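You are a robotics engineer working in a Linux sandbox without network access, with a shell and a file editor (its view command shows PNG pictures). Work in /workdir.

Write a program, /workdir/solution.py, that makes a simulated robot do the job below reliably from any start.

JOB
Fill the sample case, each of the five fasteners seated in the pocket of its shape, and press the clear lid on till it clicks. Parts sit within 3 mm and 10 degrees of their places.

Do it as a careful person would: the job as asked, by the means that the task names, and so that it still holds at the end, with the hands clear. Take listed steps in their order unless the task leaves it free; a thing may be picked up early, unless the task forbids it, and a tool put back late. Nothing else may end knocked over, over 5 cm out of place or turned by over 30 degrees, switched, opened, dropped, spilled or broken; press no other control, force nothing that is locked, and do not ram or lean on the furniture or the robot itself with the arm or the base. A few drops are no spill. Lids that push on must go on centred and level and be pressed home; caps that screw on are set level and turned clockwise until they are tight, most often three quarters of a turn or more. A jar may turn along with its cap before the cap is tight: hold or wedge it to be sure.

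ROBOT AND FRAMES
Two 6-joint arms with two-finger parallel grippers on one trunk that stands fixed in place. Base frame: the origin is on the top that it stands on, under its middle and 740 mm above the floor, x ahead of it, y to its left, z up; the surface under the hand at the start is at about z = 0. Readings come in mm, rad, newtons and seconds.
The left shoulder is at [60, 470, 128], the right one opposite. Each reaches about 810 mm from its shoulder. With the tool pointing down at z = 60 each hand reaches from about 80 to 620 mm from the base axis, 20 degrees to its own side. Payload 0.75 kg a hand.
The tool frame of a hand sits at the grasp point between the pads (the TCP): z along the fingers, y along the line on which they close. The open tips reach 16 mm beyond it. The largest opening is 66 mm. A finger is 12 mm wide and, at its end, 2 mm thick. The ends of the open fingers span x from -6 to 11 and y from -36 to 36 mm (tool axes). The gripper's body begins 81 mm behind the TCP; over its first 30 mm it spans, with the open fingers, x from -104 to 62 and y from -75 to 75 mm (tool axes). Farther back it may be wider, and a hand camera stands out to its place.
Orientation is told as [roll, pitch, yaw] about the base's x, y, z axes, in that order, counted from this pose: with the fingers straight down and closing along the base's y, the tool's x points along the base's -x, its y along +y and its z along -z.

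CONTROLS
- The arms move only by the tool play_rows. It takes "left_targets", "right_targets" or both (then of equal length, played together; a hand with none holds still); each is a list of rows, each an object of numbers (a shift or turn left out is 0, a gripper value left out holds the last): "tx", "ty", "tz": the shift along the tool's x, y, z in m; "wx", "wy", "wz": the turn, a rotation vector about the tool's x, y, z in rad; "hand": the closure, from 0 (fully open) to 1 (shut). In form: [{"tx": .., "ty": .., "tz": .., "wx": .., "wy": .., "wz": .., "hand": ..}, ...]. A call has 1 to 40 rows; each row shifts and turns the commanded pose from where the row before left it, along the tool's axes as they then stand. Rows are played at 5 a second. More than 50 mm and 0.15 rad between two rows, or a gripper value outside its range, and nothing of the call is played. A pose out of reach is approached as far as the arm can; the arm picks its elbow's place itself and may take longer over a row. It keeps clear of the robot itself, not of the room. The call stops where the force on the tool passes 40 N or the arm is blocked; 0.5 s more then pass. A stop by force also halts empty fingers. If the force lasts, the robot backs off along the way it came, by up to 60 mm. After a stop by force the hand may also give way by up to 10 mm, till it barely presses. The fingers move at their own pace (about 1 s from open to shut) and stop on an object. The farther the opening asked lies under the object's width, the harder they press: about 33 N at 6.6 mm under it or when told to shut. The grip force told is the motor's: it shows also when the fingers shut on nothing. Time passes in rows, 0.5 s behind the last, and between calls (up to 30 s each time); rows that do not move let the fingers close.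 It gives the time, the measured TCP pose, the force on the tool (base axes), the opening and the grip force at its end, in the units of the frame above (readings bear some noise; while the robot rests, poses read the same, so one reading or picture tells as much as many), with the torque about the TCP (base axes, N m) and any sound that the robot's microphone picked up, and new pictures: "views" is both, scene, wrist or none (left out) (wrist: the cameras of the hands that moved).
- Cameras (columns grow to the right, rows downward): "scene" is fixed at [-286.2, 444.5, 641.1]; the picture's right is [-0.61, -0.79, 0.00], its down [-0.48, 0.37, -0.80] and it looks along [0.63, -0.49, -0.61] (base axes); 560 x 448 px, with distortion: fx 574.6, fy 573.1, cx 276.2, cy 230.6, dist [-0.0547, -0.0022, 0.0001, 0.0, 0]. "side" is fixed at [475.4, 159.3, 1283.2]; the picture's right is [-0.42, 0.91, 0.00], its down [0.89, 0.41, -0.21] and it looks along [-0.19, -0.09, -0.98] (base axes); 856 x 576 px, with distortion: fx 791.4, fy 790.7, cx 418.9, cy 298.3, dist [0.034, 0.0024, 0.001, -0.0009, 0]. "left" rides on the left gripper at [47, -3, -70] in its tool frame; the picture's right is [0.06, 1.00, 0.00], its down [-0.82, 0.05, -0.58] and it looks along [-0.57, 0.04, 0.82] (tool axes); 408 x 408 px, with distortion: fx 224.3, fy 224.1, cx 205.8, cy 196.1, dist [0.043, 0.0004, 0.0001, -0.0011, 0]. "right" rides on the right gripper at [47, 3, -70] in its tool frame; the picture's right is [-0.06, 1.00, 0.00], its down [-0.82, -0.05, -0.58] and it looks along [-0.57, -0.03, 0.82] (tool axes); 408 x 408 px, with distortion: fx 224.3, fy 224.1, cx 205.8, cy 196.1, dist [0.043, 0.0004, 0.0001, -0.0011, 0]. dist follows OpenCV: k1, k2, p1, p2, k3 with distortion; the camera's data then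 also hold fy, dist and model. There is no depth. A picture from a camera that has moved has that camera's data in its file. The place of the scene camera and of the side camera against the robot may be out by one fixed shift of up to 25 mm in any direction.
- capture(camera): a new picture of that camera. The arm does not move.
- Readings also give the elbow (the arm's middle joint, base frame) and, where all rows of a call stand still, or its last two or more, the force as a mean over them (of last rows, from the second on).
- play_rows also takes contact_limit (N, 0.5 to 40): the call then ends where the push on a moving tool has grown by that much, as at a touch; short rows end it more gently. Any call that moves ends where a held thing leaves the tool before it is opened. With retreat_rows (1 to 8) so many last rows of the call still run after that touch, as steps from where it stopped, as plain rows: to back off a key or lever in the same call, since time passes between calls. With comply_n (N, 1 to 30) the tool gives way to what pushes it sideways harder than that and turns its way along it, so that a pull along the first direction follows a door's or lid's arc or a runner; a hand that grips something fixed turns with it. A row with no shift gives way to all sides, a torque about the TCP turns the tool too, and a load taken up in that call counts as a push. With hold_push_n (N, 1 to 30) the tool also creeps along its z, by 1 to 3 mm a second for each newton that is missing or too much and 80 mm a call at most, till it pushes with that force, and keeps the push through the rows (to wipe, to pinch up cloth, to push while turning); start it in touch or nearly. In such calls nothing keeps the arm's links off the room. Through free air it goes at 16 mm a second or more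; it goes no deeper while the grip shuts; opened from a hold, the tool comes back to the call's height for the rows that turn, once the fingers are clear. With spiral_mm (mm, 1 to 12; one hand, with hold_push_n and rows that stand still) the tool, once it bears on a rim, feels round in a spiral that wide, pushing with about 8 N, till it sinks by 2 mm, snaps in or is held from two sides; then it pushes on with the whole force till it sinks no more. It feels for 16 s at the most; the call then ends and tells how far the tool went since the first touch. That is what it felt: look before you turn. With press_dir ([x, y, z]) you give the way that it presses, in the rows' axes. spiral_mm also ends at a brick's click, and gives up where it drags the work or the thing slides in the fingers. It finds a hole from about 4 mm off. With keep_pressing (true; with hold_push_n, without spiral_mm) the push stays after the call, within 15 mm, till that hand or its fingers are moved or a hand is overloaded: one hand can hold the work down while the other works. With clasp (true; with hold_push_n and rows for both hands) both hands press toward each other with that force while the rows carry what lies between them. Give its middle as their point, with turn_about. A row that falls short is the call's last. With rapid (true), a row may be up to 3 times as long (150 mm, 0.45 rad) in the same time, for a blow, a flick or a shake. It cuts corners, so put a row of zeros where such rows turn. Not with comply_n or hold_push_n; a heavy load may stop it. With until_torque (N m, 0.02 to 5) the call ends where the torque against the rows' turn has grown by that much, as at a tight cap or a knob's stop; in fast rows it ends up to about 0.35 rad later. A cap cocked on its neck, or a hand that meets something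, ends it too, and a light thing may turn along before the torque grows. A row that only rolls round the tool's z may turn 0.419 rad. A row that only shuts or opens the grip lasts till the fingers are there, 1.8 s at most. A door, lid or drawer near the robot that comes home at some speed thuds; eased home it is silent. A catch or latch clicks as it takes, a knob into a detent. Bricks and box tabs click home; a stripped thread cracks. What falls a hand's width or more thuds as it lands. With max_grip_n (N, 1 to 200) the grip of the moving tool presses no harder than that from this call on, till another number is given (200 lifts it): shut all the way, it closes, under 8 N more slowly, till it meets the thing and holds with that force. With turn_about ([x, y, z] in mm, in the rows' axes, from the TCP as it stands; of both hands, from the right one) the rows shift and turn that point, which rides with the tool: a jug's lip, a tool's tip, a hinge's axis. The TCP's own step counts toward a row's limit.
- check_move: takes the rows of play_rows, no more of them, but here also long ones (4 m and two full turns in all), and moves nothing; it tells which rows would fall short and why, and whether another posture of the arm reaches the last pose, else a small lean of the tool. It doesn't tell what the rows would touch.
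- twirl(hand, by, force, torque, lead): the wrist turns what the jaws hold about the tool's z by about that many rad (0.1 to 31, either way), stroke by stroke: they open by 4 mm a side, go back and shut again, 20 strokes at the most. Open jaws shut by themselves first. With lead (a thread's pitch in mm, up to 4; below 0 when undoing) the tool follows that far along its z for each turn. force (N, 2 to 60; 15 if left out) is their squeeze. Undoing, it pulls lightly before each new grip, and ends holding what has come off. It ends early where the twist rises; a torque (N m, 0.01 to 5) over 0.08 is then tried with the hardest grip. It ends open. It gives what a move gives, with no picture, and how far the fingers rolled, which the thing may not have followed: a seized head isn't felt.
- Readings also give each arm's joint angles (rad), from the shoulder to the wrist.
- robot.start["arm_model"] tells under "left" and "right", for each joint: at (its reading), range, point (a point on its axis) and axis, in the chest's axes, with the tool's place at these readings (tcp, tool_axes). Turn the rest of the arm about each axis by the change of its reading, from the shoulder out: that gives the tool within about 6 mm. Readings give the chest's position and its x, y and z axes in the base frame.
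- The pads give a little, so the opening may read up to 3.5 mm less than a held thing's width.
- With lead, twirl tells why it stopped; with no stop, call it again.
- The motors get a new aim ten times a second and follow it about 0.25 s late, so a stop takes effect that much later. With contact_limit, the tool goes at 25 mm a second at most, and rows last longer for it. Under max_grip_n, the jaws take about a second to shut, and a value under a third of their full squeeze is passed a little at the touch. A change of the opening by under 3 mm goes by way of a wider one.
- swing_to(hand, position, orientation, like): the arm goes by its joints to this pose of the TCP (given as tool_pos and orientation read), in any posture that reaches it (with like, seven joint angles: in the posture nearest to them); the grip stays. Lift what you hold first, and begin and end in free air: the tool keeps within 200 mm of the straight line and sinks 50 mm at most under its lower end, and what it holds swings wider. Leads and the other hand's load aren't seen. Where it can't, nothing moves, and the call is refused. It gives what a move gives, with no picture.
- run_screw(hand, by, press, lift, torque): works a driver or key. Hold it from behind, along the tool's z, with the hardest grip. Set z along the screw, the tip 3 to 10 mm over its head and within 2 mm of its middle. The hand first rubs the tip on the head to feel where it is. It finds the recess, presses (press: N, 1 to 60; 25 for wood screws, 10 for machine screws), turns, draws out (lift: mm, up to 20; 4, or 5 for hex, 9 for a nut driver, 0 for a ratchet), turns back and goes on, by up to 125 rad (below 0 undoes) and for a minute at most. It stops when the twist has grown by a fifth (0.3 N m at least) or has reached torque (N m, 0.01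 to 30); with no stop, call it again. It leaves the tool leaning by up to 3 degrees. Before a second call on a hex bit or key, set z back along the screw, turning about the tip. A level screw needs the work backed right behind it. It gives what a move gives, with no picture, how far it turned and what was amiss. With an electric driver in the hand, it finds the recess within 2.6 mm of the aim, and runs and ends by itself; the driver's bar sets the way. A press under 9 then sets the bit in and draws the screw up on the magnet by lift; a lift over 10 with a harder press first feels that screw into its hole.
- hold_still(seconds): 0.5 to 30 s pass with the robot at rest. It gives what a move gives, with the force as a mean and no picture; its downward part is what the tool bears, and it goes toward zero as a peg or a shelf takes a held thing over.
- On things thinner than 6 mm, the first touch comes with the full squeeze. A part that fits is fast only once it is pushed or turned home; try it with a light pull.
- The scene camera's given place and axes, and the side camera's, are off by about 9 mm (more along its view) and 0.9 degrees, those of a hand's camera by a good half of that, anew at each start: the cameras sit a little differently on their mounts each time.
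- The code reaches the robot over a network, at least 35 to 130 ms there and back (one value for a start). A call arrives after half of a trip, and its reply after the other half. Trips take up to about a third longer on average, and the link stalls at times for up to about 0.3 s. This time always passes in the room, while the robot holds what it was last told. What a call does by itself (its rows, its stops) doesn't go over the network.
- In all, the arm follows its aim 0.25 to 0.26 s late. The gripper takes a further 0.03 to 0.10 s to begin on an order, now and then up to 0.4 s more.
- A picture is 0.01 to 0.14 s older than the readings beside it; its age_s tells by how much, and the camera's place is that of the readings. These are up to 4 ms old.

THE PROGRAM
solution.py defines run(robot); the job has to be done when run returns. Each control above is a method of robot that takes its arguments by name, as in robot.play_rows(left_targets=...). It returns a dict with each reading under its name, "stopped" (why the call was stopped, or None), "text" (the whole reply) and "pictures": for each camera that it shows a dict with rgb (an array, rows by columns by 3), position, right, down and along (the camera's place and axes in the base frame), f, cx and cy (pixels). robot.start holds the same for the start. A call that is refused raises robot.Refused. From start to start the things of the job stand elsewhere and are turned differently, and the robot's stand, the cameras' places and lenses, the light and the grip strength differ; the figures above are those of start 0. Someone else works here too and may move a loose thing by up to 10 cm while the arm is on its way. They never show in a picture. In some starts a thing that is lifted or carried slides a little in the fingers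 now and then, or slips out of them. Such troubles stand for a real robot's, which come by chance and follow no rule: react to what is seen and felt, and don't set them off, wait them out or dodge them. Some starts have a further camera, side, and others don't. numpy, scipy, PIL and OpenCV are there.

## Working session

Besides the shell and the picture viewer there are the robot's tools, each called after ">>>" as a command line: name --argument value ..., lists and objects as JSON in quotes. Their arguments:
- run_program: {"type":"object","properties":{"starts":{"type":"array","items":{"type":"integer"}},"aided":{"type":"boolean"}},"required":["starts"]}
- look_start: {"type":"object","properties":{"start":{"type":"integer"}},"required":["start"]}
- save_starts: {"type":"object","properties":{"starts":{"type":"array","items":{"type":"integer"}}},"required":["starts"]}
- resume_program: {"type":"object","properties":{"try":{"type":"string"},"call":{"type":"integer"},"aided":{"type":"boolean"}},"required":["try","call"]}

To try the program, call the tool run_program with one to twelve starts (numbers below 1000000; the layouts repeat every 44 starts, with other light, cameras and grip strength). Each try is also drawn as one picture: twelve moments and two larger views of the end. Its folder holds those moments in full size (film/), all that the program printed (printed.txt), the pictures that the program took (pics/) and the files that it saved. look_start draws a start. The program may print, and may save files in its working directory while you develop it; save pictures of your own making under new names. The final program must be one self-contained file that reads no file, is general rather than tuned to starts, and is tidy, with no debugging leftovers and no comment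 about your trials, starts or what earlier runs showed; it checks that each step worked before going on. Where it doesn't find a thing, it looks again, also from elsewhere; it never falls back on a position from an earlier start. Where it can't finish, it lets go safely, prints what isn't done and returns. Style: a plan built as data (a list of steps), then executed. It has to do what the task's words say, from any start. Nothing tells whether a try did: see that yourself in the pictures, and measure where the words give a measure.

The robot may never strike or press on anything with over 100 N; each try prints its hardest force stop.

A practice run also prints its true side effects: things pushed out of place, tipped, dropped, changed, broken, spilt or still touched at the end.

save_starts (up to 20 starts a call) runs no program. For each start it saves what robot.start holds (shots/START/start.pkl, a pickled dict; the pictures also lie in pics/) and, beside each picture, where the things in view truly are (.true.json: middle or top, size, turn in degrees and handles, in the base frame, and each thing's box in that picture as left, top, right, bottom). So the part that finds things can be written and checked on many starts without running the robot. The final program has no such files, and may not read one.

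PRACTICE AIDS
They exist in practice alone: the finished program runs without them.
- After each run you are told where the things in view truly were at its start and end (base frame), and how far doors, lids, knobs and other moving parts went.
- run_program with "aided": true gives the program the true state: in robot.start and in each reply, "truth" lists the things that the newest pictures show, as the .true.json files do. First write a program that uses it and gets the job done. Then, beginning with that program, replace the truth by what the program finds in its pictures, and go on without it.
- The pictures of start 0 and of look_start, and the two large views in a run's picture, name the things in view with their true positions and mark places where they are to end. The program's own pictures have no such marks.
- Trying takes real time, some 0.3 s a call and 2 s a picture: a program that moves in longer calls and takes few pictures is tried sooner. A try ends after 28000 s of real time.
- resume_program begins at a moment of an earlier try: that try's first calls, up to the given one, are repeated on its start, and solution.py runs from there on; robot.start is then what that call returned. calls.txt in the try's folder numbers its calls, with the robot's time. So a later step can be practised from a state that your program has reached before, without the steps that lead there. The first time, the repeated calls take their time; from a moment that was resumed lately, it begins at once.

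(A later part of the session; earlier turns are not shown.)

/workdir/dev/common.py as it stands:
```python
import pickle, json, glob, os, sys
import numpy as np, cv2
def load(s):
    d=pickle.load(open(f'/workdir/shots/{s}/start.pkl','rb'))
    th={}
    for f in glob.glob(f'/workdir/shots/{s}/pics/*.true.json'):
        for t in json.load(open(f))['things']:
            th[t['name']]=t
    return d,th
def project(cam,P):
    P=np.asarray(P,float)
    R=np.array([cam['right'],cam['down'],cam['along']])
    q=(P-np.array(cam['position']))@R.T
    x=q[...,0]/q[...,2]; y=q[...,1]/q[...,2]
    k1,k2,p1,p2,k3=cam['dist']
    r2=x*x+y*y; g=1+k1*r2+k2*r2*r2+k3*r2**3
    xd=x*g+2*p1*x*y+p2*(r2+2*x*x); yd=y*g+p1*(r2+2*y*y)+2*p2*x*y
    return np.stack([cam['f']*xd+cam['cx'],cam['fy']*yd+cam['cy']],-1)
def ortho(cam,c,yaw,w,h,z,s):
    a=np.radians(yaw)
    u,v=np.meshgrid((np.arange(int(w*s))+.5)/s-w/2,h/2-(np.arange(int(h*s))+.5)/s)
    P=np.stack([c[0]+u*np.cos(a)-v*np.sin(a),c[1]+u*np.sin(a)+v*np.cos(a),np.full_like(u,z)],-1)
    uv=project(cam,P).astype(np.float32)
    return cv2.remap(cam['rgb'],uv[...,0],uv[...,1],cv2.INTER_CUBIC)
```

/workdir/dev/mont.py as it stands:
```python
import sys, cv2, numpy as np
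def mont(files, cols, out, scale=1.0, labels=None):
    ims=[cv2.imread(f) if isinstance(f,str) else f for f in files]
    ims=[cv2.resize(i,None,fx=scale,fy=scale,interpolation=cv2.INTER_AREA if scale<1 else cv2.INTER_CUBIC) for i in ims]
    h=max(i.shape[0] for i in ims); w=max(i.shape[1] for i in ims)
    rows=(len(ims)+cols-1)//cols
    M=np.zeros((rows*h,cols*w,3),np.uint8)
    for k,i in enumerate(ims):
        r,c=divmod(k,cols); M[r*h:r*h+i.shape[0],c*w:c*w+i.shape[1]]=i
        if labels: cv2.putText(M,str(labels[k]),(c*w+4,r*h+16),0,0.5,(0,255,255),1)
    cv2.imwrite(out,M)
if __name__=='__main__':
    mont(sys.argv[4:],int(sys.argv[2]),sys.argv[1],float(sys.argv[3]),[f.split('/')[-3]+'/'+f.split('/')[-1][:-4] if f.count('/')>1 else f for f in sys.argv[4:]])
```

View /workdir/view/b.png

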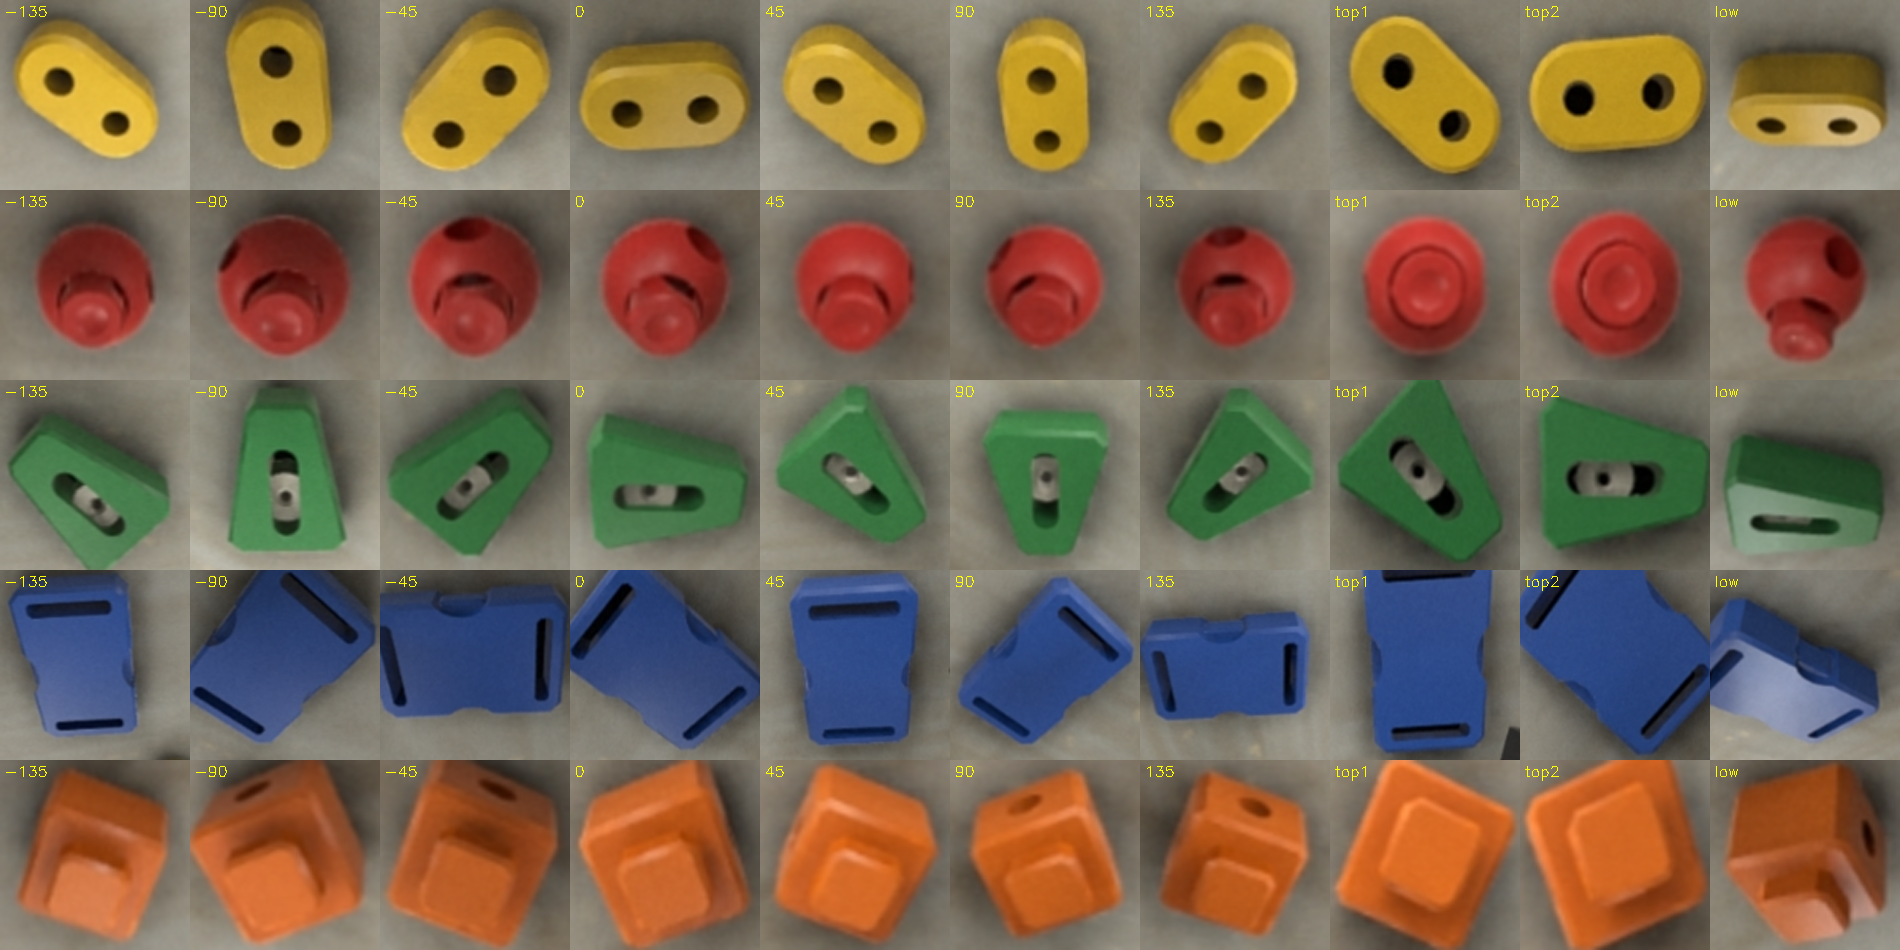

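```bash
cd /workdir; cat > dev/t4.py <<'E'
from common import *
from mont import mont
L=pickle.load(open('runs/006_start39/log.pkl','rb'))
D={t:r for t,r,c in L}
ims=[cv2.resize(D['sample case|'+k]['pictures']['left']['rgb'][...,::-1][:300],None,fx=2.3,fy=2.3,interpolation=cv2.INTER_CUBIC) for k in ('top45','low45','top-45','-130')]
mont(ims,2,'view/c.png')
E
python3 dev/t4.py
```

```text
(no output)
```

View /workdir/view/c.png

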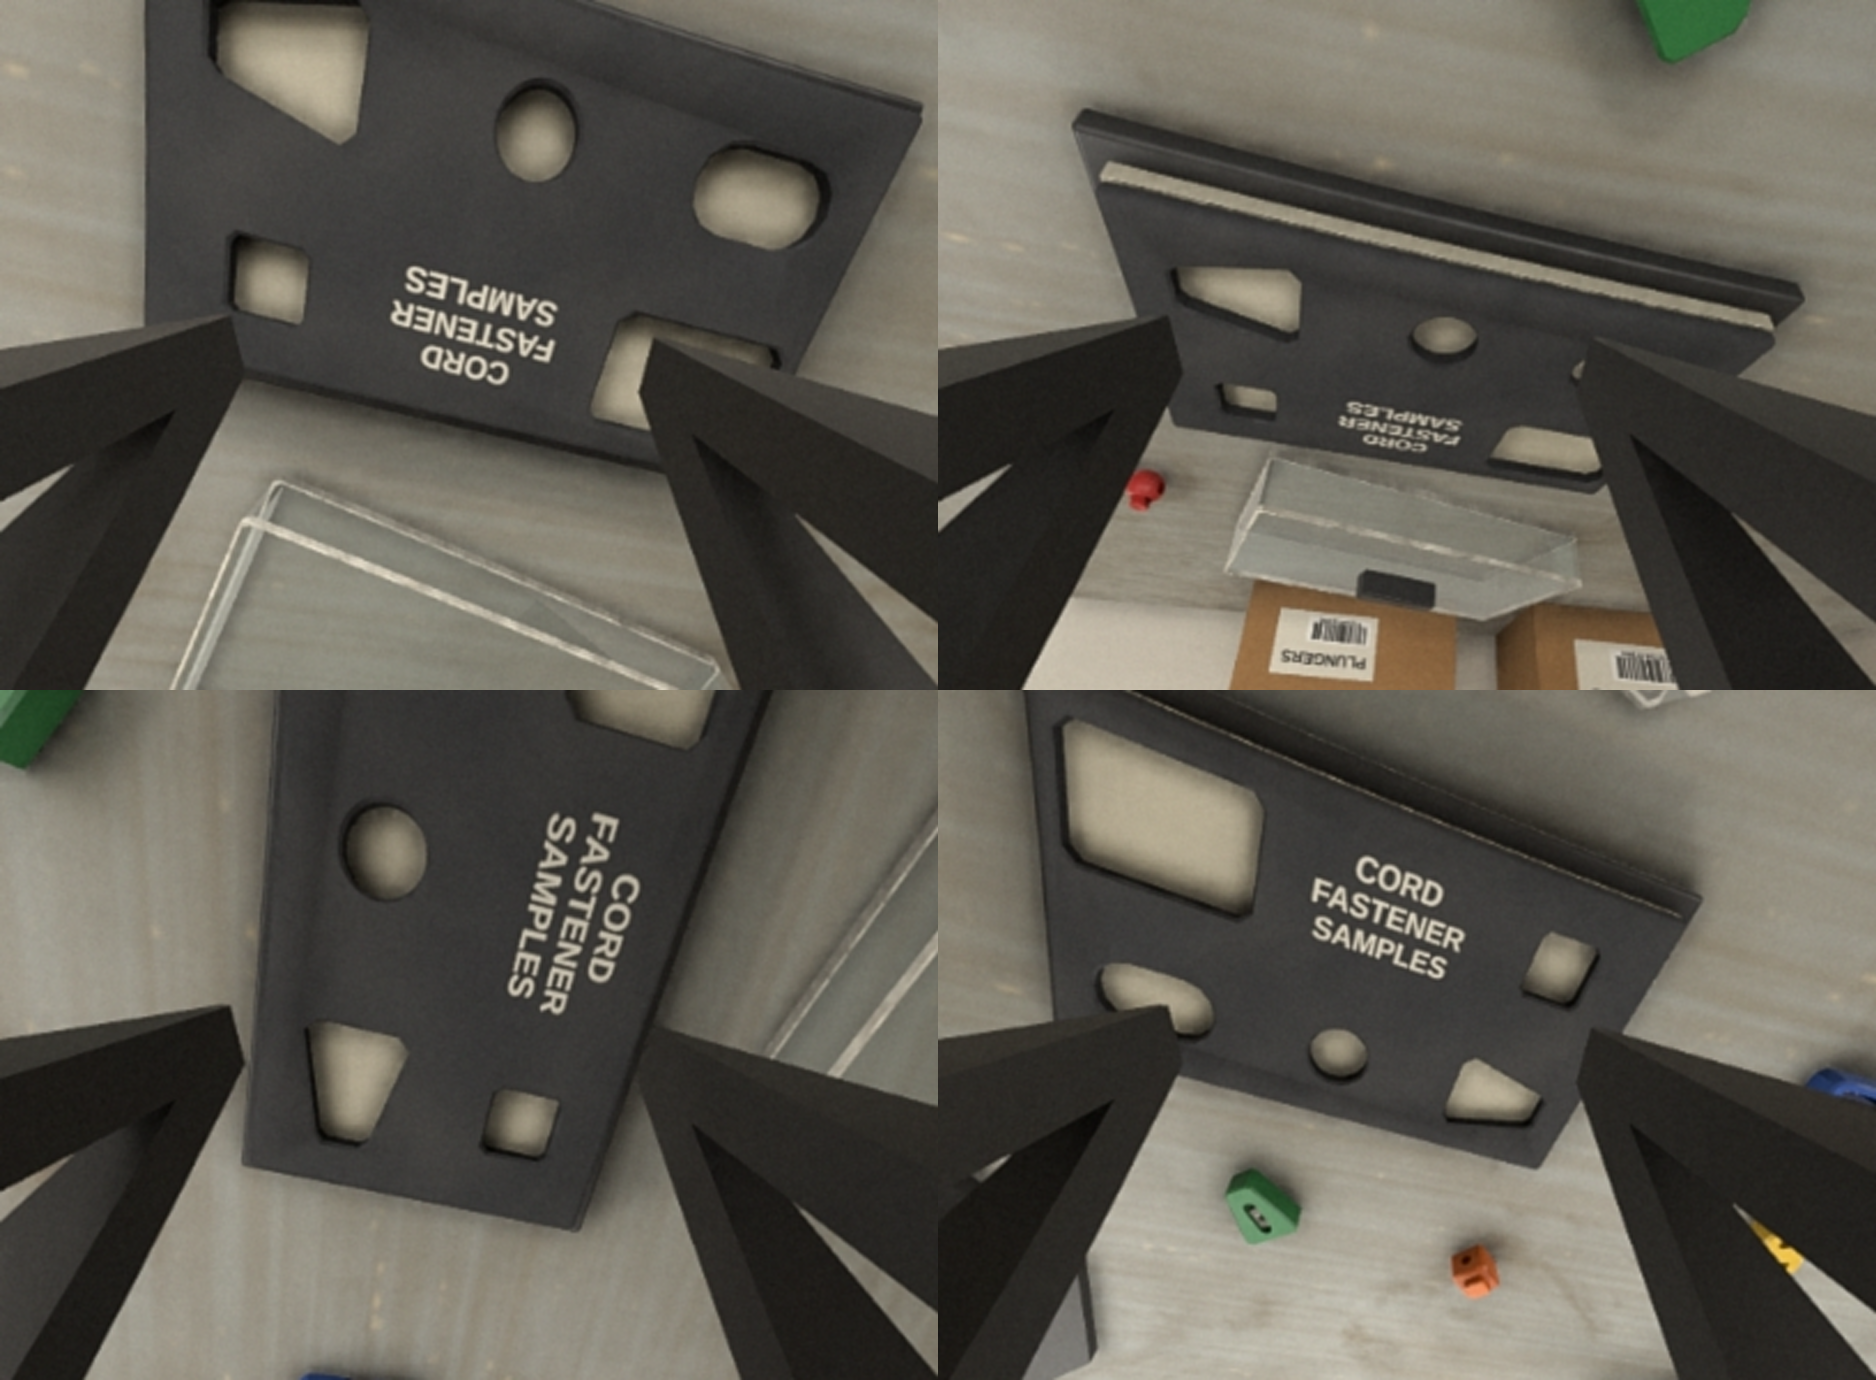

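```bash
cd /workdir; cat > dev/ba_case.py <<'E'
from common import *
from mont import mont
from scipy.spatial.transform import Rotation as Ro
from scipy.optimize import least_squares
from scipy import ndimage as ndi
def proj(cam,q):
    x=q[...,0]/q[...,2]; y=q[...,1]/q[...,2]
    k1,k2,p1,p2,k3=cam['dist']
    r2=x*x+y*y; g=1+k1*r2+k2*r2*r2+k3*r2**3
    return np.stack([cam['f']*(x*g+2*p1*x*y+p2*(r2+2*x*x))+cam['cx'],cam['fy']*(y*g+p1*(r2+2*y*y)+2*p2*x*y)+cam['cy']],-1)
def rect(a,b,c): return np.array([(a,-b+c),(a,b-c),(a-c,b),(-a+c,b),(-a,b-c),(-a,-b+c),(-a+c,-b),(a-c,-b)])
def stad(a,b,n=8):
    t=np.linspace(-np.pi/2,np.pi/2,n+1); h=np.c_[a-b+b*np.cos(t),b*np.sin(t)]
    return np.r_[h,-h]
def circ(r,n=20): t=np.arange(n)*2*np.pi/n; return np.c_[r*np.cos(t),r*np.sin(t)]
def trap(a,b0,b1,c): return np.array([(a,-b1+c),(a,b1-c),(a-c,b1+c*.2),(-a+c,b0-c*.2),(-a,b0-c),(-a,-b0+c),(-a+c,-b0+c*.2),(a-c,-b1-c*.2)])
P0=dict(bx=-62,by=27,ba=27,bb=18,bc=3, cx=62,cy=27,ca=11.5,cb=11.5,cc=2, tx=-62,ty=-26,ta=20,tb=12, rx=0,ry=-26,rr=11.5, wx=62,wy=-26,wa=19,wb0=16.5,wb1=8.5,wc=2, floor=15, ia=93,ib=52, base=6, bias=0.0)
def polys(p):
    return [rect(p['ba'],p['bb'],p['bc'])+(p['bx'],p['by']),rect(p['ca'],p['cb'],p['cc'])+(p['cx'],p['cy']),stad(p['ta'],p['tb'])+(p['tx'],p['ty']),circ(p['rr'])+(p['rx'],p['ry']),trap(p['wa'],p['wb0'],p['wb1'],p['wc'])+(p['wx'],p['wy']),rect(p['ia'],p['ib'],1),rect(100,59,1)]
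def samples(p):
    out=[]
    for k,(g,g0) in enumerate(zip(polys(p),polys(P0))):
        for i in range(len(g)):
            a,b=g[i],g[(i+1)%len(g)]; L0=np.linalg.norm(g0[(i+1)%len(g)]-g0[i])
            if k>=5 and L0<5: continue
            n=max(1,int(L0/3)); t=(b-a)/np.linalg.norm(b-a)
            for j in range(n): out.append((k,*(a+(b-a)*(j+.5)/n),*t))
    return np.array(out)
def inside(g,q,m=0):
    e=np.roll(g,-1,0)-g; n=np.c_[e[:,1],-e[:,0]]; n/=np.linalg.norm(n,axis=1)[:,None]
    return ((q[:,None]-g[None])*n[None]).sum(-1).max(1)<m
def classify(p,S,eye):
    k=S[:,0].astype(int); xy=S[:,1:3]; n=np.c_[S[:,4],-S[:,3]]
    facing=((eye[:2]-xy)*n).sum(1)>0
    lev=np.where(k<5,np.where(facing,0,1),np.where(k==5,0,np.where(facing,3,2)))
    z=np.array([21,p['floor'],p['base'],0])[lev]
    G=polys(p); ok=np.ones(len(S),bool)
    def at(zz): return eye[:2]+(xy-eye[:2])*((zz-eye[2])/(z-eye[2]))[:,None]
    for i in range(5):
        m=k==i
        ok[m]&=np.where(lev[m]==0,inside(G[i],at(p['floor'])[m],-.3),inside(G[i],at(21)[m],-.3))
    m=k==5; ok[m]&=~facing[m]&~inside(G[6],at(p['base'])[m],1.)
    m=k==6; ok[m]&=~inside(G[5],at(21)[m],1.)
    return lev,ok
def pts(p,S,lev): return np.c_[S[:,1:3],np.array([21,p['floor'],p['base'],0])[lev]]
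def fingermask(cam):
    m=np.zeros((408,408),np.uint8)
    cv2.fillPoly(m,[np.array([(0,145),(112,122),(132,160),(30,408),(0,408)]),np.array([(408,165),(285,132),(262,170),(365,408),(408,408)])],1)
    return m>0
def measure(V,p,rng):
    cam=V['cam']; R,t=V['R'],V['t']; S=samples(p); eye=-R.T@t
    lev,ok=classify(p,S,eye); P=pts(p,S,lev)
    u=proj(cam,P@R.T+t); T=np.c_[S[:,3:5],0*S[:,0]]
    d=proj(cam,(P+.1*T)@R.T+t)-u; d/=np.linalg.norm(d,axis=1)[:,None]
    n=np.c_[d[:,1],-d[:,0]]; N=np.c_[S[:,4],-S[:,3],0*S[:,0]]*np.where(S[:,0]<5,-1,1)[:,None]
    n*=np.sign(((proj(cam,(P+.1*N)@R.T+t)-u)*n).sum(1))[:,None]
    ok&=(u>rng+3).all(1)&(u<404-rng).all(1)&((P@R.T+t)[:,2]>20)
    ui=np.clip(u,0,407).astype(int); ok&=~V['fm'][ui[:,1],ui[:,0]]
    s=np.arange(-rng-1,rng+1.01,.25)
    pr=0
    for w in (-1,0,1):
        q=(u[:,None]+s[None,:,None]*n[:,None]+w*d[:,None]).astype(np.float32)
        pr=pr+cv2.remap(V['g'],q[...,0],q[...,1],cv2.INTER_LINEAR)/3
    g=ndi.gaussian_filter1d(pr,3,axis=1,order=1)[:,4:-4]*4; s=s[4:-4]
    i=g.argmax(1); ok&=(i>0)&(i<len(s)-1)&(g.max(1)>5); i=np.clip(i,1,len(s)-2); r=np.arange(len(i))
    a,b,c=g[r,i-1],g[r,i],g[r,i+1]; off=s[i]+.25*.5*(a-c)/np.minimum(a-2*b+c,-1e-6)
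    V.update(ok=ok,lev=lev,n=n,m=u+off[:,None]*n)
def res(V,p,S,x):
    R=Ro.from_rotvec(x[:3]).as_matrix()@V['R']; t=V['t']+x[3:]
    ok=V['ok']; return ((proj(V['cam'],pts(p,S,V['lev'])[ok]@R.T+t)-V['m'][ok])*V['n'][ok]).sum(1)+p['bias']
def upd(V,x): V['R']=Ro.from_rotvec(x[:3]).as_matrix()@V['R']; V['t']=V['t']+x[3:]
def view(cam,t):
    Rc=np.array([cam['right'],cam['down'],cam['along']]); Rc=Ro.from_matrix(Rc).as_matrix(); Rw=Ro.from_euler('z',t['yaw'],degrees=True).as_matrix(); c=np.array([*t['centre'][:2],0])
    V=dict(cam=cam,R=Rc@Rw,t=Rc@(c-cam['position']),g=cam['rgb'].astype(np.float32).mean(2),fm=fingermask(cam),Rw=Rw,c=c,Rc=Rc)
    return V
def track(V,p,rs=(14,14,10,10,6,4,3,2)):
    S=samples(p)
    for rng in rs:
        measure(V,p,rng)
        upd(V,least_squares(lambda x:np.r_[res(V,p,S,x),x[:3]*20,x[3:]*.1],np.zeros(6),loss='soft_l1',f_scale=rng/6).x)
    return np.median(np.abs(res(V,p,S,np.zeros(6)))),V['ok'].sum()
if __name__=='__main__':
    Vs=[]
    for run in ('005_start0','006_start39'):
        L=pickle.load(open(f'runs/{run}/log.pkl','rb')); t=[t for t in L[0][1]['truth'] if t['name']=='sample case'][0]
        for tag,r,c in L:
            if tag.startswith('case_') or tag.startswith('sample case'):
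                V=view(r['pictures']['left'],t); V['tag']=tag; e=track(V,P0)
                if e[0]<.6: Vs.append(V)
                else: print('bad',tag,e)
    p=dict(P0); keys=[k for k in p]
    for it in range(3):
        for V in Vs: measure(V,p,3 if it==0 else 2)
        def f(x):
            q=dict(zip(keys,x)); S=samples(q)
            return np.concatenate([res(V,q,S,x[len(keys)+6*i:][:6]) for i,V in enumerate(Vs)])
        o=least_squares(f,np.r_[[p[k] for k in keys],np.zeros(6*len(Vs))],loss='soft_l1',f_scale=.2,max_nfev=8,x_scale='jac')
        p=dict(zip(keys,o.x))
        for i,V in enumerate(Vs): upd(V,o.x[len(keys)+6*i:][:6])
        print(np.median(np.abs(o.fun)))
    print({k:round(float(v),2) for k,v in p.items()})
    for V in Vs:
        Rc=V['R']@V['Rw'].T; pos=V['c']-Rc.T@V['t']
        print(V['tag'].ljust(20),V['ok'].sum(),(pos-V['cam']['position']).round(1),np.degrees(Ro.from_matrix(Rc.T@V['Rc']).as_rotvec()).round(2))
    pickle.dump((p,Vs),open('dev/case_ba.pkl','wb'))
E
time python3 dev/ba_case.py
```

```text
Traceback (most recent call last):
  File "/workdir/dev/ba_case.py", line 88, in <module>
    V=view(r['pictures']['left'],t); V['tag']=tag; e=track(V,P0)
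                                                     ~~~~~^^^^^^
  File "/workdir/dev/ba_case.py", line 79, in track
    measure(V,p,rng)
    ~~~~~~~^^^^^^^^^
  File "/workdir/dev/ba_case.py", line 52, in measure
    lev,ok=classify(p,S,eye); P=pts(p,S,lev)
           ~~~~~~~~^^^^^^^^^
  File "/workdir/dev/ba_case.py", line 41, in classify
    ok[m]&=np.where(lev[m]==0,inside(G[i],at(p['floor'])[m],-.3),inside(G[i],at(21)[m],-.3))
                              ~~~~~~^^^^^^^^^^^^^^^^^^^^^^^^^^^^
  File "/workdir/dev/ba_case.py", line 30, in inside
    e=np.roll(g,-1,0)-g; n=np.c_[e[:,1],-e[:,0]]; n/=np.linalg.norm(n,axis=1)[:,None]
                                                  ^^^^^^^^^^^^^^^^^^^^^^^^^^^^^^^^^^^
numpy._core._exceptions._UFuncOutputCastingError: Cannot cast ufunc 'divide' output from dtype('float64') to dtype('int64') with casting rule 'same_kind'

real	0m1.493s
user	0m0.754s
sys	0m0.174s
```

```bash
cd /workdir; sed -i 's/n\/=np.linalg.norm(n,axis=1)\[:,None\]$/n=n\/np.linalg.norm(n,axis=1)[:,None]/' dev/ba_case.py; time python3 dev/ba_case.py
```

```text
bad case_e (np.float64(0.6193768198273875), np.int64(181))
0.2936753857426383
0.15741461404203175
0.15950919142752817
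{'bx': -62.83, 'by': 25.98, 'ba': 26.23, 'bb': 16.83, 'bc': 3.59, 'cx': 62.73, 'cy': 26.0, 'ca': 10.27, 'cb': 10.08, 'cc': 2.06, 'tx': -62.82, 'ty': -26.67, 'ta': 18.97, 'tb': 10.59, 'rx': 0.1, 'ry': -26.55, 'rr': 10.5, 'wx': 62.78, 'wy': -26.57, 'wa': 17.84, 'wb0': 15.63, 'wb1': 7.21, 'wc': 2.05, 'floor': 15.33, 'ia': 93.81, 'ib': 51.81, 'base': 8.15, 'bias': -0.12}
case_a               156 [85.5 35.8 22.3] [-9.32 19.83 -3.35]
case_b               169 [-26.2   1.2 -10.9] [-0.8  -9.81 -3.33]
case_c               173 [-1.7 -3.1 -8.9] [ 0.39 -2.47 -2.88]
case_d               199 [ 0.7 -9.  -3.2] [ 0.73 -2.55 -3.45]
case_f               225 [ -4.4 -11.1  -0.8] [ 1.39 -3.52 -3.08]
case_g               191 [ 0.9 -9.3 -2.7] [ 0.74 -2.49 -3.48]
sample case|-130     130 [-22.4 -12.5  23.9] [ 1.01 -6.82  4.04]
sample case|-90      102 [-20.5  52.5  -7.4] [-14.31  -4.62   9.46]
sample case|-45      116 [ -3.2  37.1 -10.1] [-11.59  -2.04   5.83]
sample case|0        187 [ 2.9 -6.2 -5. ] [-2.38 -1.16  4.44]
sample case|45       134 [14.9 -3.8 16.7] [-2.32  4.35  4.34]
sample case|90       202 [ 3.4  1.9 -3.6] [-1.27  0.17  4.47]
sample case|130      276 [-6.5  4.1 -2.9] [-1.78 -1.2   4.28]
sample case|top90    198 [-1.   2.7 -6. ] [-0.37 -1.61  4.8 ]
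sample case|top45    174 [ 1.8  0.9 -7.8] [-0.94 -1.85  4.5 ]
sample case|top0     199 [ 3.  -3.7 -9.2] [-1.7  -1.42  4.17]
sample case|top-45   73 [-18.9  66.  -18. ] [-22.56  -6.33   8.9 ]
sample case|top-90   86 [-76.6  21.2 -40.4] [ -5.48 -26.14   3.19]
sample case|low-45   210 [ 1.  -6.  -2.9] [-2.03 -0.9   5.16]
sample case|low0     128 [-21.2  -5.3 -13.9] [-3.74 -7.98  2.06]
sample case|low45    225 [-0.1  0.8 -1.1] [-4.27  0.42  3.03]
real	0m22.476s
user	0m24.700s
sys	0m0.339s
```

```bash
cd /workdir; cat > dev/t5.py <<'E'
from common import *
from mont import mont
L=pickle.load(open('runs/005_start0/log.pkl','rb'))
D={t:r for t,r,c in L}
ims=[(255*(D[k]['pictures']['left']['rgb'][100:,:,::-1]/255.)**.55).astype(np.uint8) for k in ('hand0','hand0.5','hand0.7','hand1.0')]
mont(ims,2,'view/c.png',2)
E
python3 dev/t5.py
```

```text
(no output)
```

View /workdir/view/c.png

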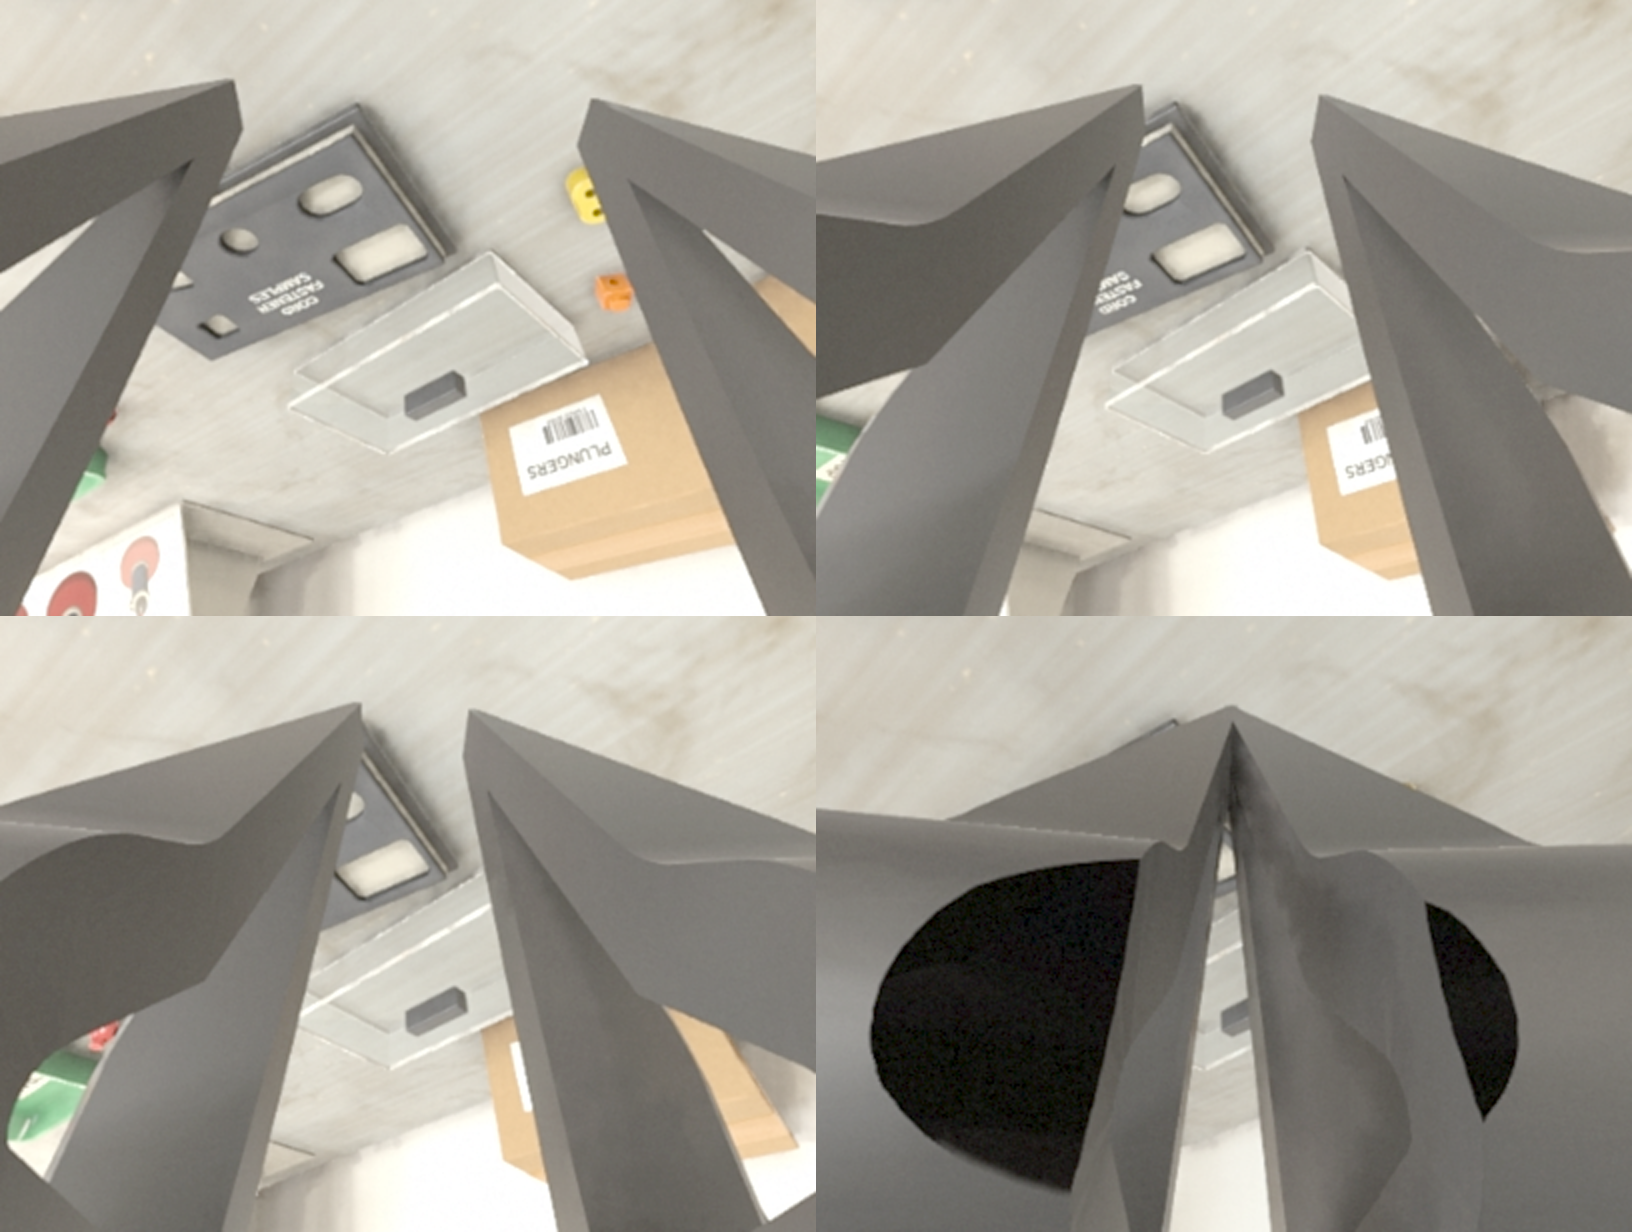

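```bash
cd /workdir; mkdir -p src; cat > src/a_geom.py <<'E'
import numpy as np
import cv2
from scipy import ndimage
from scipy.spatial.transform import Rotation

DEG = np.pi / 180
DOWN = np.diag([-1.0, 1.0, -1.0])
HANDS = ("left", "right")


# ---------------------------------------------------------------- poses (4 x 4 matrices, mm and rad)

def pose(rot=None, pos=None):
    out = np.eye(4)
    if rot is not None:
        out[:3, :3] = rot
    if pos is not None:
        out[:3, 3] = pos
    return out


def shift(x=0.0, y=0.0, z=0.0):
    return pose(None, (x, y, z))


def rotation(vector):
    return cv2.Rodrigues(np.asarray(vector, float))[0]


def turn(x=0.0, y=0.0, z=0.0):
    return pose(rotation((x, y, z)))


def flat(x, y, yaw=0.0, z=0.0):
    return pose(rotation((0, 0, yaw)), (x, y, z))


def inv(T):
    return pose(T[:3, :3].T, -T[:3, :3].T @ T[:3, 3])


def from_vector(v):
    """Pose from three shifts and a rotation vector."""
    return pose(rotation(v[3:]), v[:3])


def to_vector(T):
    return np.r_[T[:3, 3], Rotation.from_matrix(T[:3, :3]).as_rotvec()]


def apply(T, points):
    return np.asarray(points, float) @ T[:3, :3].T + T[:3, 3]


def adjoint(T):
    """Carries a small motion (shift, turn) from the frame T into its parent frame."""
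    x, y, z = T[:3, 3]
    out = np.zeros((6, 6))
    out[:3, :3] = out[3:, 3:] = T[:3, :3]
    out[:3, 3:] = np.array([[0, -z, y], [z, 0, -x], [-y, x, 0]]) @ T[:3, :3]
    return out


def spread(shifts, turns, frame=None):
    """Covariance of a small motion, from standard deviations (mm, degrees) along the axes of a frame."""
    cov = np.diag(np.r_[np.broadcast_to(shifts, 3), np.broadcast_to(turns, 3) * DEG] ** 2)
    return cov if frame is None else adjoint(frame) @ cov @ adjoint(frame).T


def yaw_of(T):
    return np.arctan2(T[1, 0] - T[0, 1], T[0, 0] + T[1, 1])


def tilt_of(T):
    return np.arccos(np.clip(T[2, 2], -1, 1))


def wrap(angle, period=2 * np.pi):
    return (angle + period / 2) % period - period / 2


def unit(v):
    return v / np.maximum(np.linalg.norm(v, axis=-1, keepdims=True), 1e-9)


def at_height(xy, z):
    xy = np.asarray(xy, float)
    return np.concatenate([xy, np.broadcast_to(z, xy.shape[:-1])[..., None]], -1)


# ---------------------------------------------------------------- convex outlines (anticlockwise)

def oblong(a, b, cut):
    return np.array([(a, cut - b), (a, b - cut), (a - cut, b), (cut - a, b),
                     (-a, b - cut), (-a, cut - b), (cut - a, -b), (a - cut, -b)], float)


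def disc(r, n=24):
    t = np.arange(n) * 2 * np.pi / n
    return r * np.c_[np.cos(t), np.sin(t)]


def stadium(a, b):
    t = np.linspace(-np.pi / 2, np.pi / 2, 9)
    half = np.c_[a - b + b * np.cos(t), b * np.sin(t)]
    return np.r_[half, -half]


def wedge(a, wide, narrow, cut):
    slope = (wide - narrow) / (2 * a)
    half = np.array([(a, narrow - cut), (a - cut, narrow + cut * slope), (cut - a, wide - cut * slope), (-a, wide - cut)])
    return np.r_[half, half[::-1] * (1, -1)]


def outside(outline, xy):
    """About how far points lie outside a convex outline; below zero inside it."""
    along = unit(np.roll(outline, -1, 0) - outline)
    normal = np.c_[along[:, 1], -along[:, 0]]
    return (np.asarray(xy)[..., :2] @ normal.T - (outline * normal).sum(1)).max(-1)


def along_outline(outline, spacing, shortest=0.0):
    """Points round an outline, and its direction at each."""
    points, directions = [], []
    for a, b in zip(outline, np.roll(outline, -1, 0)):
        length = np.linalg.norm(b - a)
        if length > shortest:
            n = max(1, int(length / spacing))
            points.append(a + (b - a) * ((np.arange(n) + 0.5) / n)[:, None])
            directions.append(np.tile((b - a) / length, (n, 1)))
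    return np.concatenate(points), np.concatenate(directions)


E
cat > src/b_shot.py <<'E'
# ---------------------------------------------------------------- pictures

class Shot:
    """One picture with its lens, the pose of its camera and the pixels that the fingers hide."""

    def __init__(self, picture):
        self.rgb = np.asarray(picture["rgb"], np.float32)
        self.grey = self.rgb.mean(2)
        self.size = np.array(self.grey.shape[::-1])
        self.focal = np.array([picture["f"], picture.get("fy", picture["f"])], float)
        self.centre = np.array([picture["cx"], picture["cy"]], float)
        self.dist = np.array(picture.get("dist", np.zeros(5)), float)
        axes = np.array([picture["right"], picture["down"], picture["along"]], float).T
        self.pose = pose(Rotation.from_matrix(axes).as_matrix(), picture["position"])
        self.hidden = np.zeros(self.grey.shape, bool)

    def project(self, points):
        """Pixels of points in the camera's frame."""
        xy = np.clip(points[..., :2] / np.maximum(points[..., 2:], 1e-3), -2.0, 2.0)
        x, y = xy[..., 0], xy[..., 1]
        k1, k2, p1, p2, k3 = self.dist
        r2 = np.minimum(x * x + y * y, 2.5)
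        gain = 1 + r2 * (k1 + r2 * (k2 + r2 * k3))
        bent = np.stack([x * gain + 2 * p1 * x * y + p2 * (r2 + 2 * x * x),
                         y * gain + p1 * (r2 + 2 * y * y) + 2 * p2 * x * y], -1)
        return bent * self.focal + self.centre

    def rays(self, pixels):
        """Directions in the camera's frame, with a depth of one."""
        bent = (np.asarray(pixels, float).reshape(-1, 1, 2) - self.centre) / self.focal
        return at_height(cv2.undistortPoints(bent, np.eye(3), self.dist)[:, 0], 1.0)

    def on_plane(self, pixels, z):
        """Where the rays of pixels meet the level z of the base frame."""
        rays = self.rays(pixels) @ self.pose[:3, :3].T
        eye = self.pose[:3, 3]
        return eye + rays * ((z - eye[2]) / np.minimum(rays[:, 2:], -0.05))

    def shows(self, pixels, margin=1.0):
        inside = ((pixels >= margin) & (pixels <= self.size - 1 - margin)).all(-1)
        index = np.clip(np.rint(pixels), 0, self.size - 1).astype(int)
        return inside & ~self.hidden[index[..., 1], index[..., 0]]

    def top_view(self, image, frame, half, step):
        """The image redrawn on the plane z = 0 of a frame (rows along its y), and where that is known."""
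        x, y = np.meshgrid(*(np.arange(-h, h + step / 2, step) for h in half))
        pixels = self.project(apply(inv(self.pose) @ frame, at_height(np.stack([x, y], -1), 0.0)))
        return sample(image, pixels), self.shows(pixels)


def sample(image, pixels):
    pixels = pixels.astype(np.float32)
    return cv2.remap(image, pixels[..., 0], pixels[..., 1], cv2.INTER_LINEAR, borderMode=cv2.BORDER_REPLICATE)


def profiles(image, pixels, normals, steps):
    """The image across an edge at each pixel, smoothed along the edge."""
    across = pixels[:, None] + steps[None, :, None] * normals[:, None]
    side = (normals[:, ::-1] * (1, -1))[:, None]
    return sum(sample(image, across + k * side) for k in (-1, 0, 1)) / 3


def peaks(score, steps, reach):
    """Place and height of each row's peak; of two peaks the one nearer the middle is favoured."""
    top = np.zeros(score.shape, bool)
    top[:, 1:-1] = (score[:, 1:-1] >= score[:, :-2]) & (score[:, 1:-1] > score[:, 2:])
    top &= np.abs(steps) <= reach
    best = np.where(top, score * (1 - 0.5 * (steps / reach) ** 2), -np.inf).argmax(1).clip(1, len(steps) - 2)
    rows = np.arange(len(score))
    a, b, c = score[rows, best - 1], score[rows, best], score[rows, best + 1]
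    nudge = 0.5 * (a - c) / np.minimum(a - 2 * b + c, -1e-6)
    return steps[best] + np.clip(nudge, -1, 1) * (steps[1] - steps[0]), np.where(top[rows, best], b, 0.0)


def find_steps(image, pixels, normals, reach, least):
    """Offsets along the normals at which the image rises most, and whether it rises enough."""
    steps = np.arange(-reach - 2, reach + 2.01, 0.25)
    slope = 4 * ndimage.gaussian_filter1d(profiles(image, pixels, normals, steps), 2.5, axis=1, order=1)
    offset, height = peaks(slope, steps, reach)
    return offset, height > least


def image_normals(shot, T, points, directions, outward):
    """Pixels of edge points, and the edges' normals in the picture, on the side of the outward vectors."""
    pixels = shot.project(apply(T, points))
    along = unit(shot.project(apply(T, points + 0.1 * directions)) - pixels)
    normals = along[:, ::-1] * (1, -1)
    side = ((shot.project(apply(T, points + 0.1 * outward)) - pixels) * normals).sum(1)
    return pixels, normals * np.where(side < 0, -1, 1)[:, None]


class Fit:
    """A fitted pose, with its covariance (in its own frame) and how many edge points bear it out."""

    def __init__(self, T, cov, good, sought):
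        self.T, self.cov, self.good = T, cov, good
        self.share = good / max(sought, 1)


def fit_pose(views, guess, cov, reaches, start=None, noise=1.0):
    """Fits a model's pose to edges, against a guess with a covariance.

    A view is (shot, the guess's parent frame as seen from the camera, match), where
    match(shot, T, reach) gives model points, their edges' normals, the pixels found and which were found.
    """
    T = guess if start is None else start
    prior = np.linalg.inv(cov)
    info, good, sought = prior, 0, 0
    for reach in reaches:
        found = [(shot, frame, *match(shot, frame @ T, reach)) for shot, frame, match in views]
        sought = sum(len(item[5]) for item in found)
        scale = max(0.35 * reach, 0.5)
        for _ in range(3):
            rows, errors = [], []
            for shot, frame, points, normals, pixels, ok in found:
                points, normals, seen_from = points[ok], normals[ok], frame @ T
                here = shot.project(apply(seen_from, points))
                slopes = np.stack([((shot.project(apply(seen_from, points + 0.01 * axis)) - here) * normals).sum(1)
                                   for axis in np.eye(3)], 1) / 0.01
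                rows.append(np.c_[slopes, np.cross(points, slopes)])
                errors.append(((pixels[ok] - here) * normals).sum(1))
            rows, errors = np.concatenate(rows), np.concatenate(errors)
            weights = 1 / (1 + (errors / scale) ** 2) ** 2 / (noise * max(1.0, scale)) ** 2
            info = prior + rows.T @ (rows * weights[:, None])
            T = T @ from_vector(np.linalg.solve(info, rows.T @ (weights * errors) - prior @ to_vector(inv(guess) @ T)))
            good = int((np.abs(errors) < 0.8).sum())
    return Fit(T, np.linalg.inv(info), good, sought)


E
cat > dev/ba_fing.py <<'E'
import sys; sys.path.insert(0,'/workdir/dev')
from common import load
import pickle
exec(open('/workdir/src/a_geom.py').read()); exec(open('/workdir/src/b_shot.py').read())
from scipy.optimize import least_squares
from scipy.sparse import lil_matrix
def tool(r,h): return pose(Rotation.from_euler('xyz',r[h+'_orientation']).as_matrix()@DOWN,r[h+'_tool_pos'])
L=pickle.load(open('runs/005_start0/log.pkl','rb')); D={t:r for t,r,c in L}
# triangulate hand-picked corners
pts={'A':{'hand0':((234,80),(592,98)),'hand0.5':((326,85),(503,95)),'hand0.7':((361,87),(469,93))},
     'B':{'hand0':((242,127),(578,146)),'hand0.5':((328,132),(496,143))},
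     'inner_far':{'hand0':((0,600),(766,615)),'hand0.5':((183,615),(618,615))}}
r=D['hand0']; sh=Shot(r['pictures']['left']); M=inv(tool(r,'left'))@sh.pose
for k in 'AB':
    def f(x):
        o=[]
        for tag,(a,b) in pts[k].items():
            w=D[tag]['left_opening']/2
            for s,p in ((-1,a),(1,b)):
                o+=list(sh.project(apply(inv(M),[x[0],x[3]+s*(w+x[1]),x[2]]))-(np.array(p)/2+(-.25,99.75)))
        return o
    o=least_squares(f,[0,0,16,0]); print(k,o.x.round(2),np.abs(o.fun).max())
# lines: pixel samples of the silhouettes
ln={'inner_far':{'hand0':[(-1,120,362),(-1,0,600),(1,672,380),(1,766,615)],'hand0.5':[(-1,183,615),(-1,255,375),(1,618,615),(1,557,380)]},
    'outer':{'hand0':[(-1,0,117),(-1,120,98),(1,815,156),(1,700,126)],'hand0.5':[(-1,0,160),(-1,160,122),(1,815,193),(1,660,144)],'hand0.7':[(-1,0,193),(1,815,222)]}}
for k,x0 in (('inner_far',[-5,0,-.3,0]),('outer',[6,2,.3,.2])):
    def f(x):
        o=[]
        for tag,ps in ln[k].items():
            w=D[tag]['left_opening']/2
            for s,u,v in ps:
                ray=M[:3,:3]@sh.rays([(u/2-.25,v/2+99.75)])[0]
                a=np.array([x[0],x[4]+s*(w+x[1]),16]); d=np.array([x[2],s*x[3],-1])
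                n=unit(np.cross(a-M[:3,3],d)); o.append(224*n@unit(ray))
        return o
    o=least_squares(f,x0+[0]); print(k,o.x.round(3),np.abs(o.fun).max())
E
python3 dev/ba_fing.py
```

```text
A [14.14 -0.03  9.99  0.17] 0.7705743360818929
B [ 4.27  0.17 10.    0.22] 0.6555334078452404
inner_far [ 8.542 -0.546 -0.325  0.079  0.21 ] 1.7299299930600178
outer [10.161  9.132  0.283  0.169  0.754] 0.8522186887582112
```

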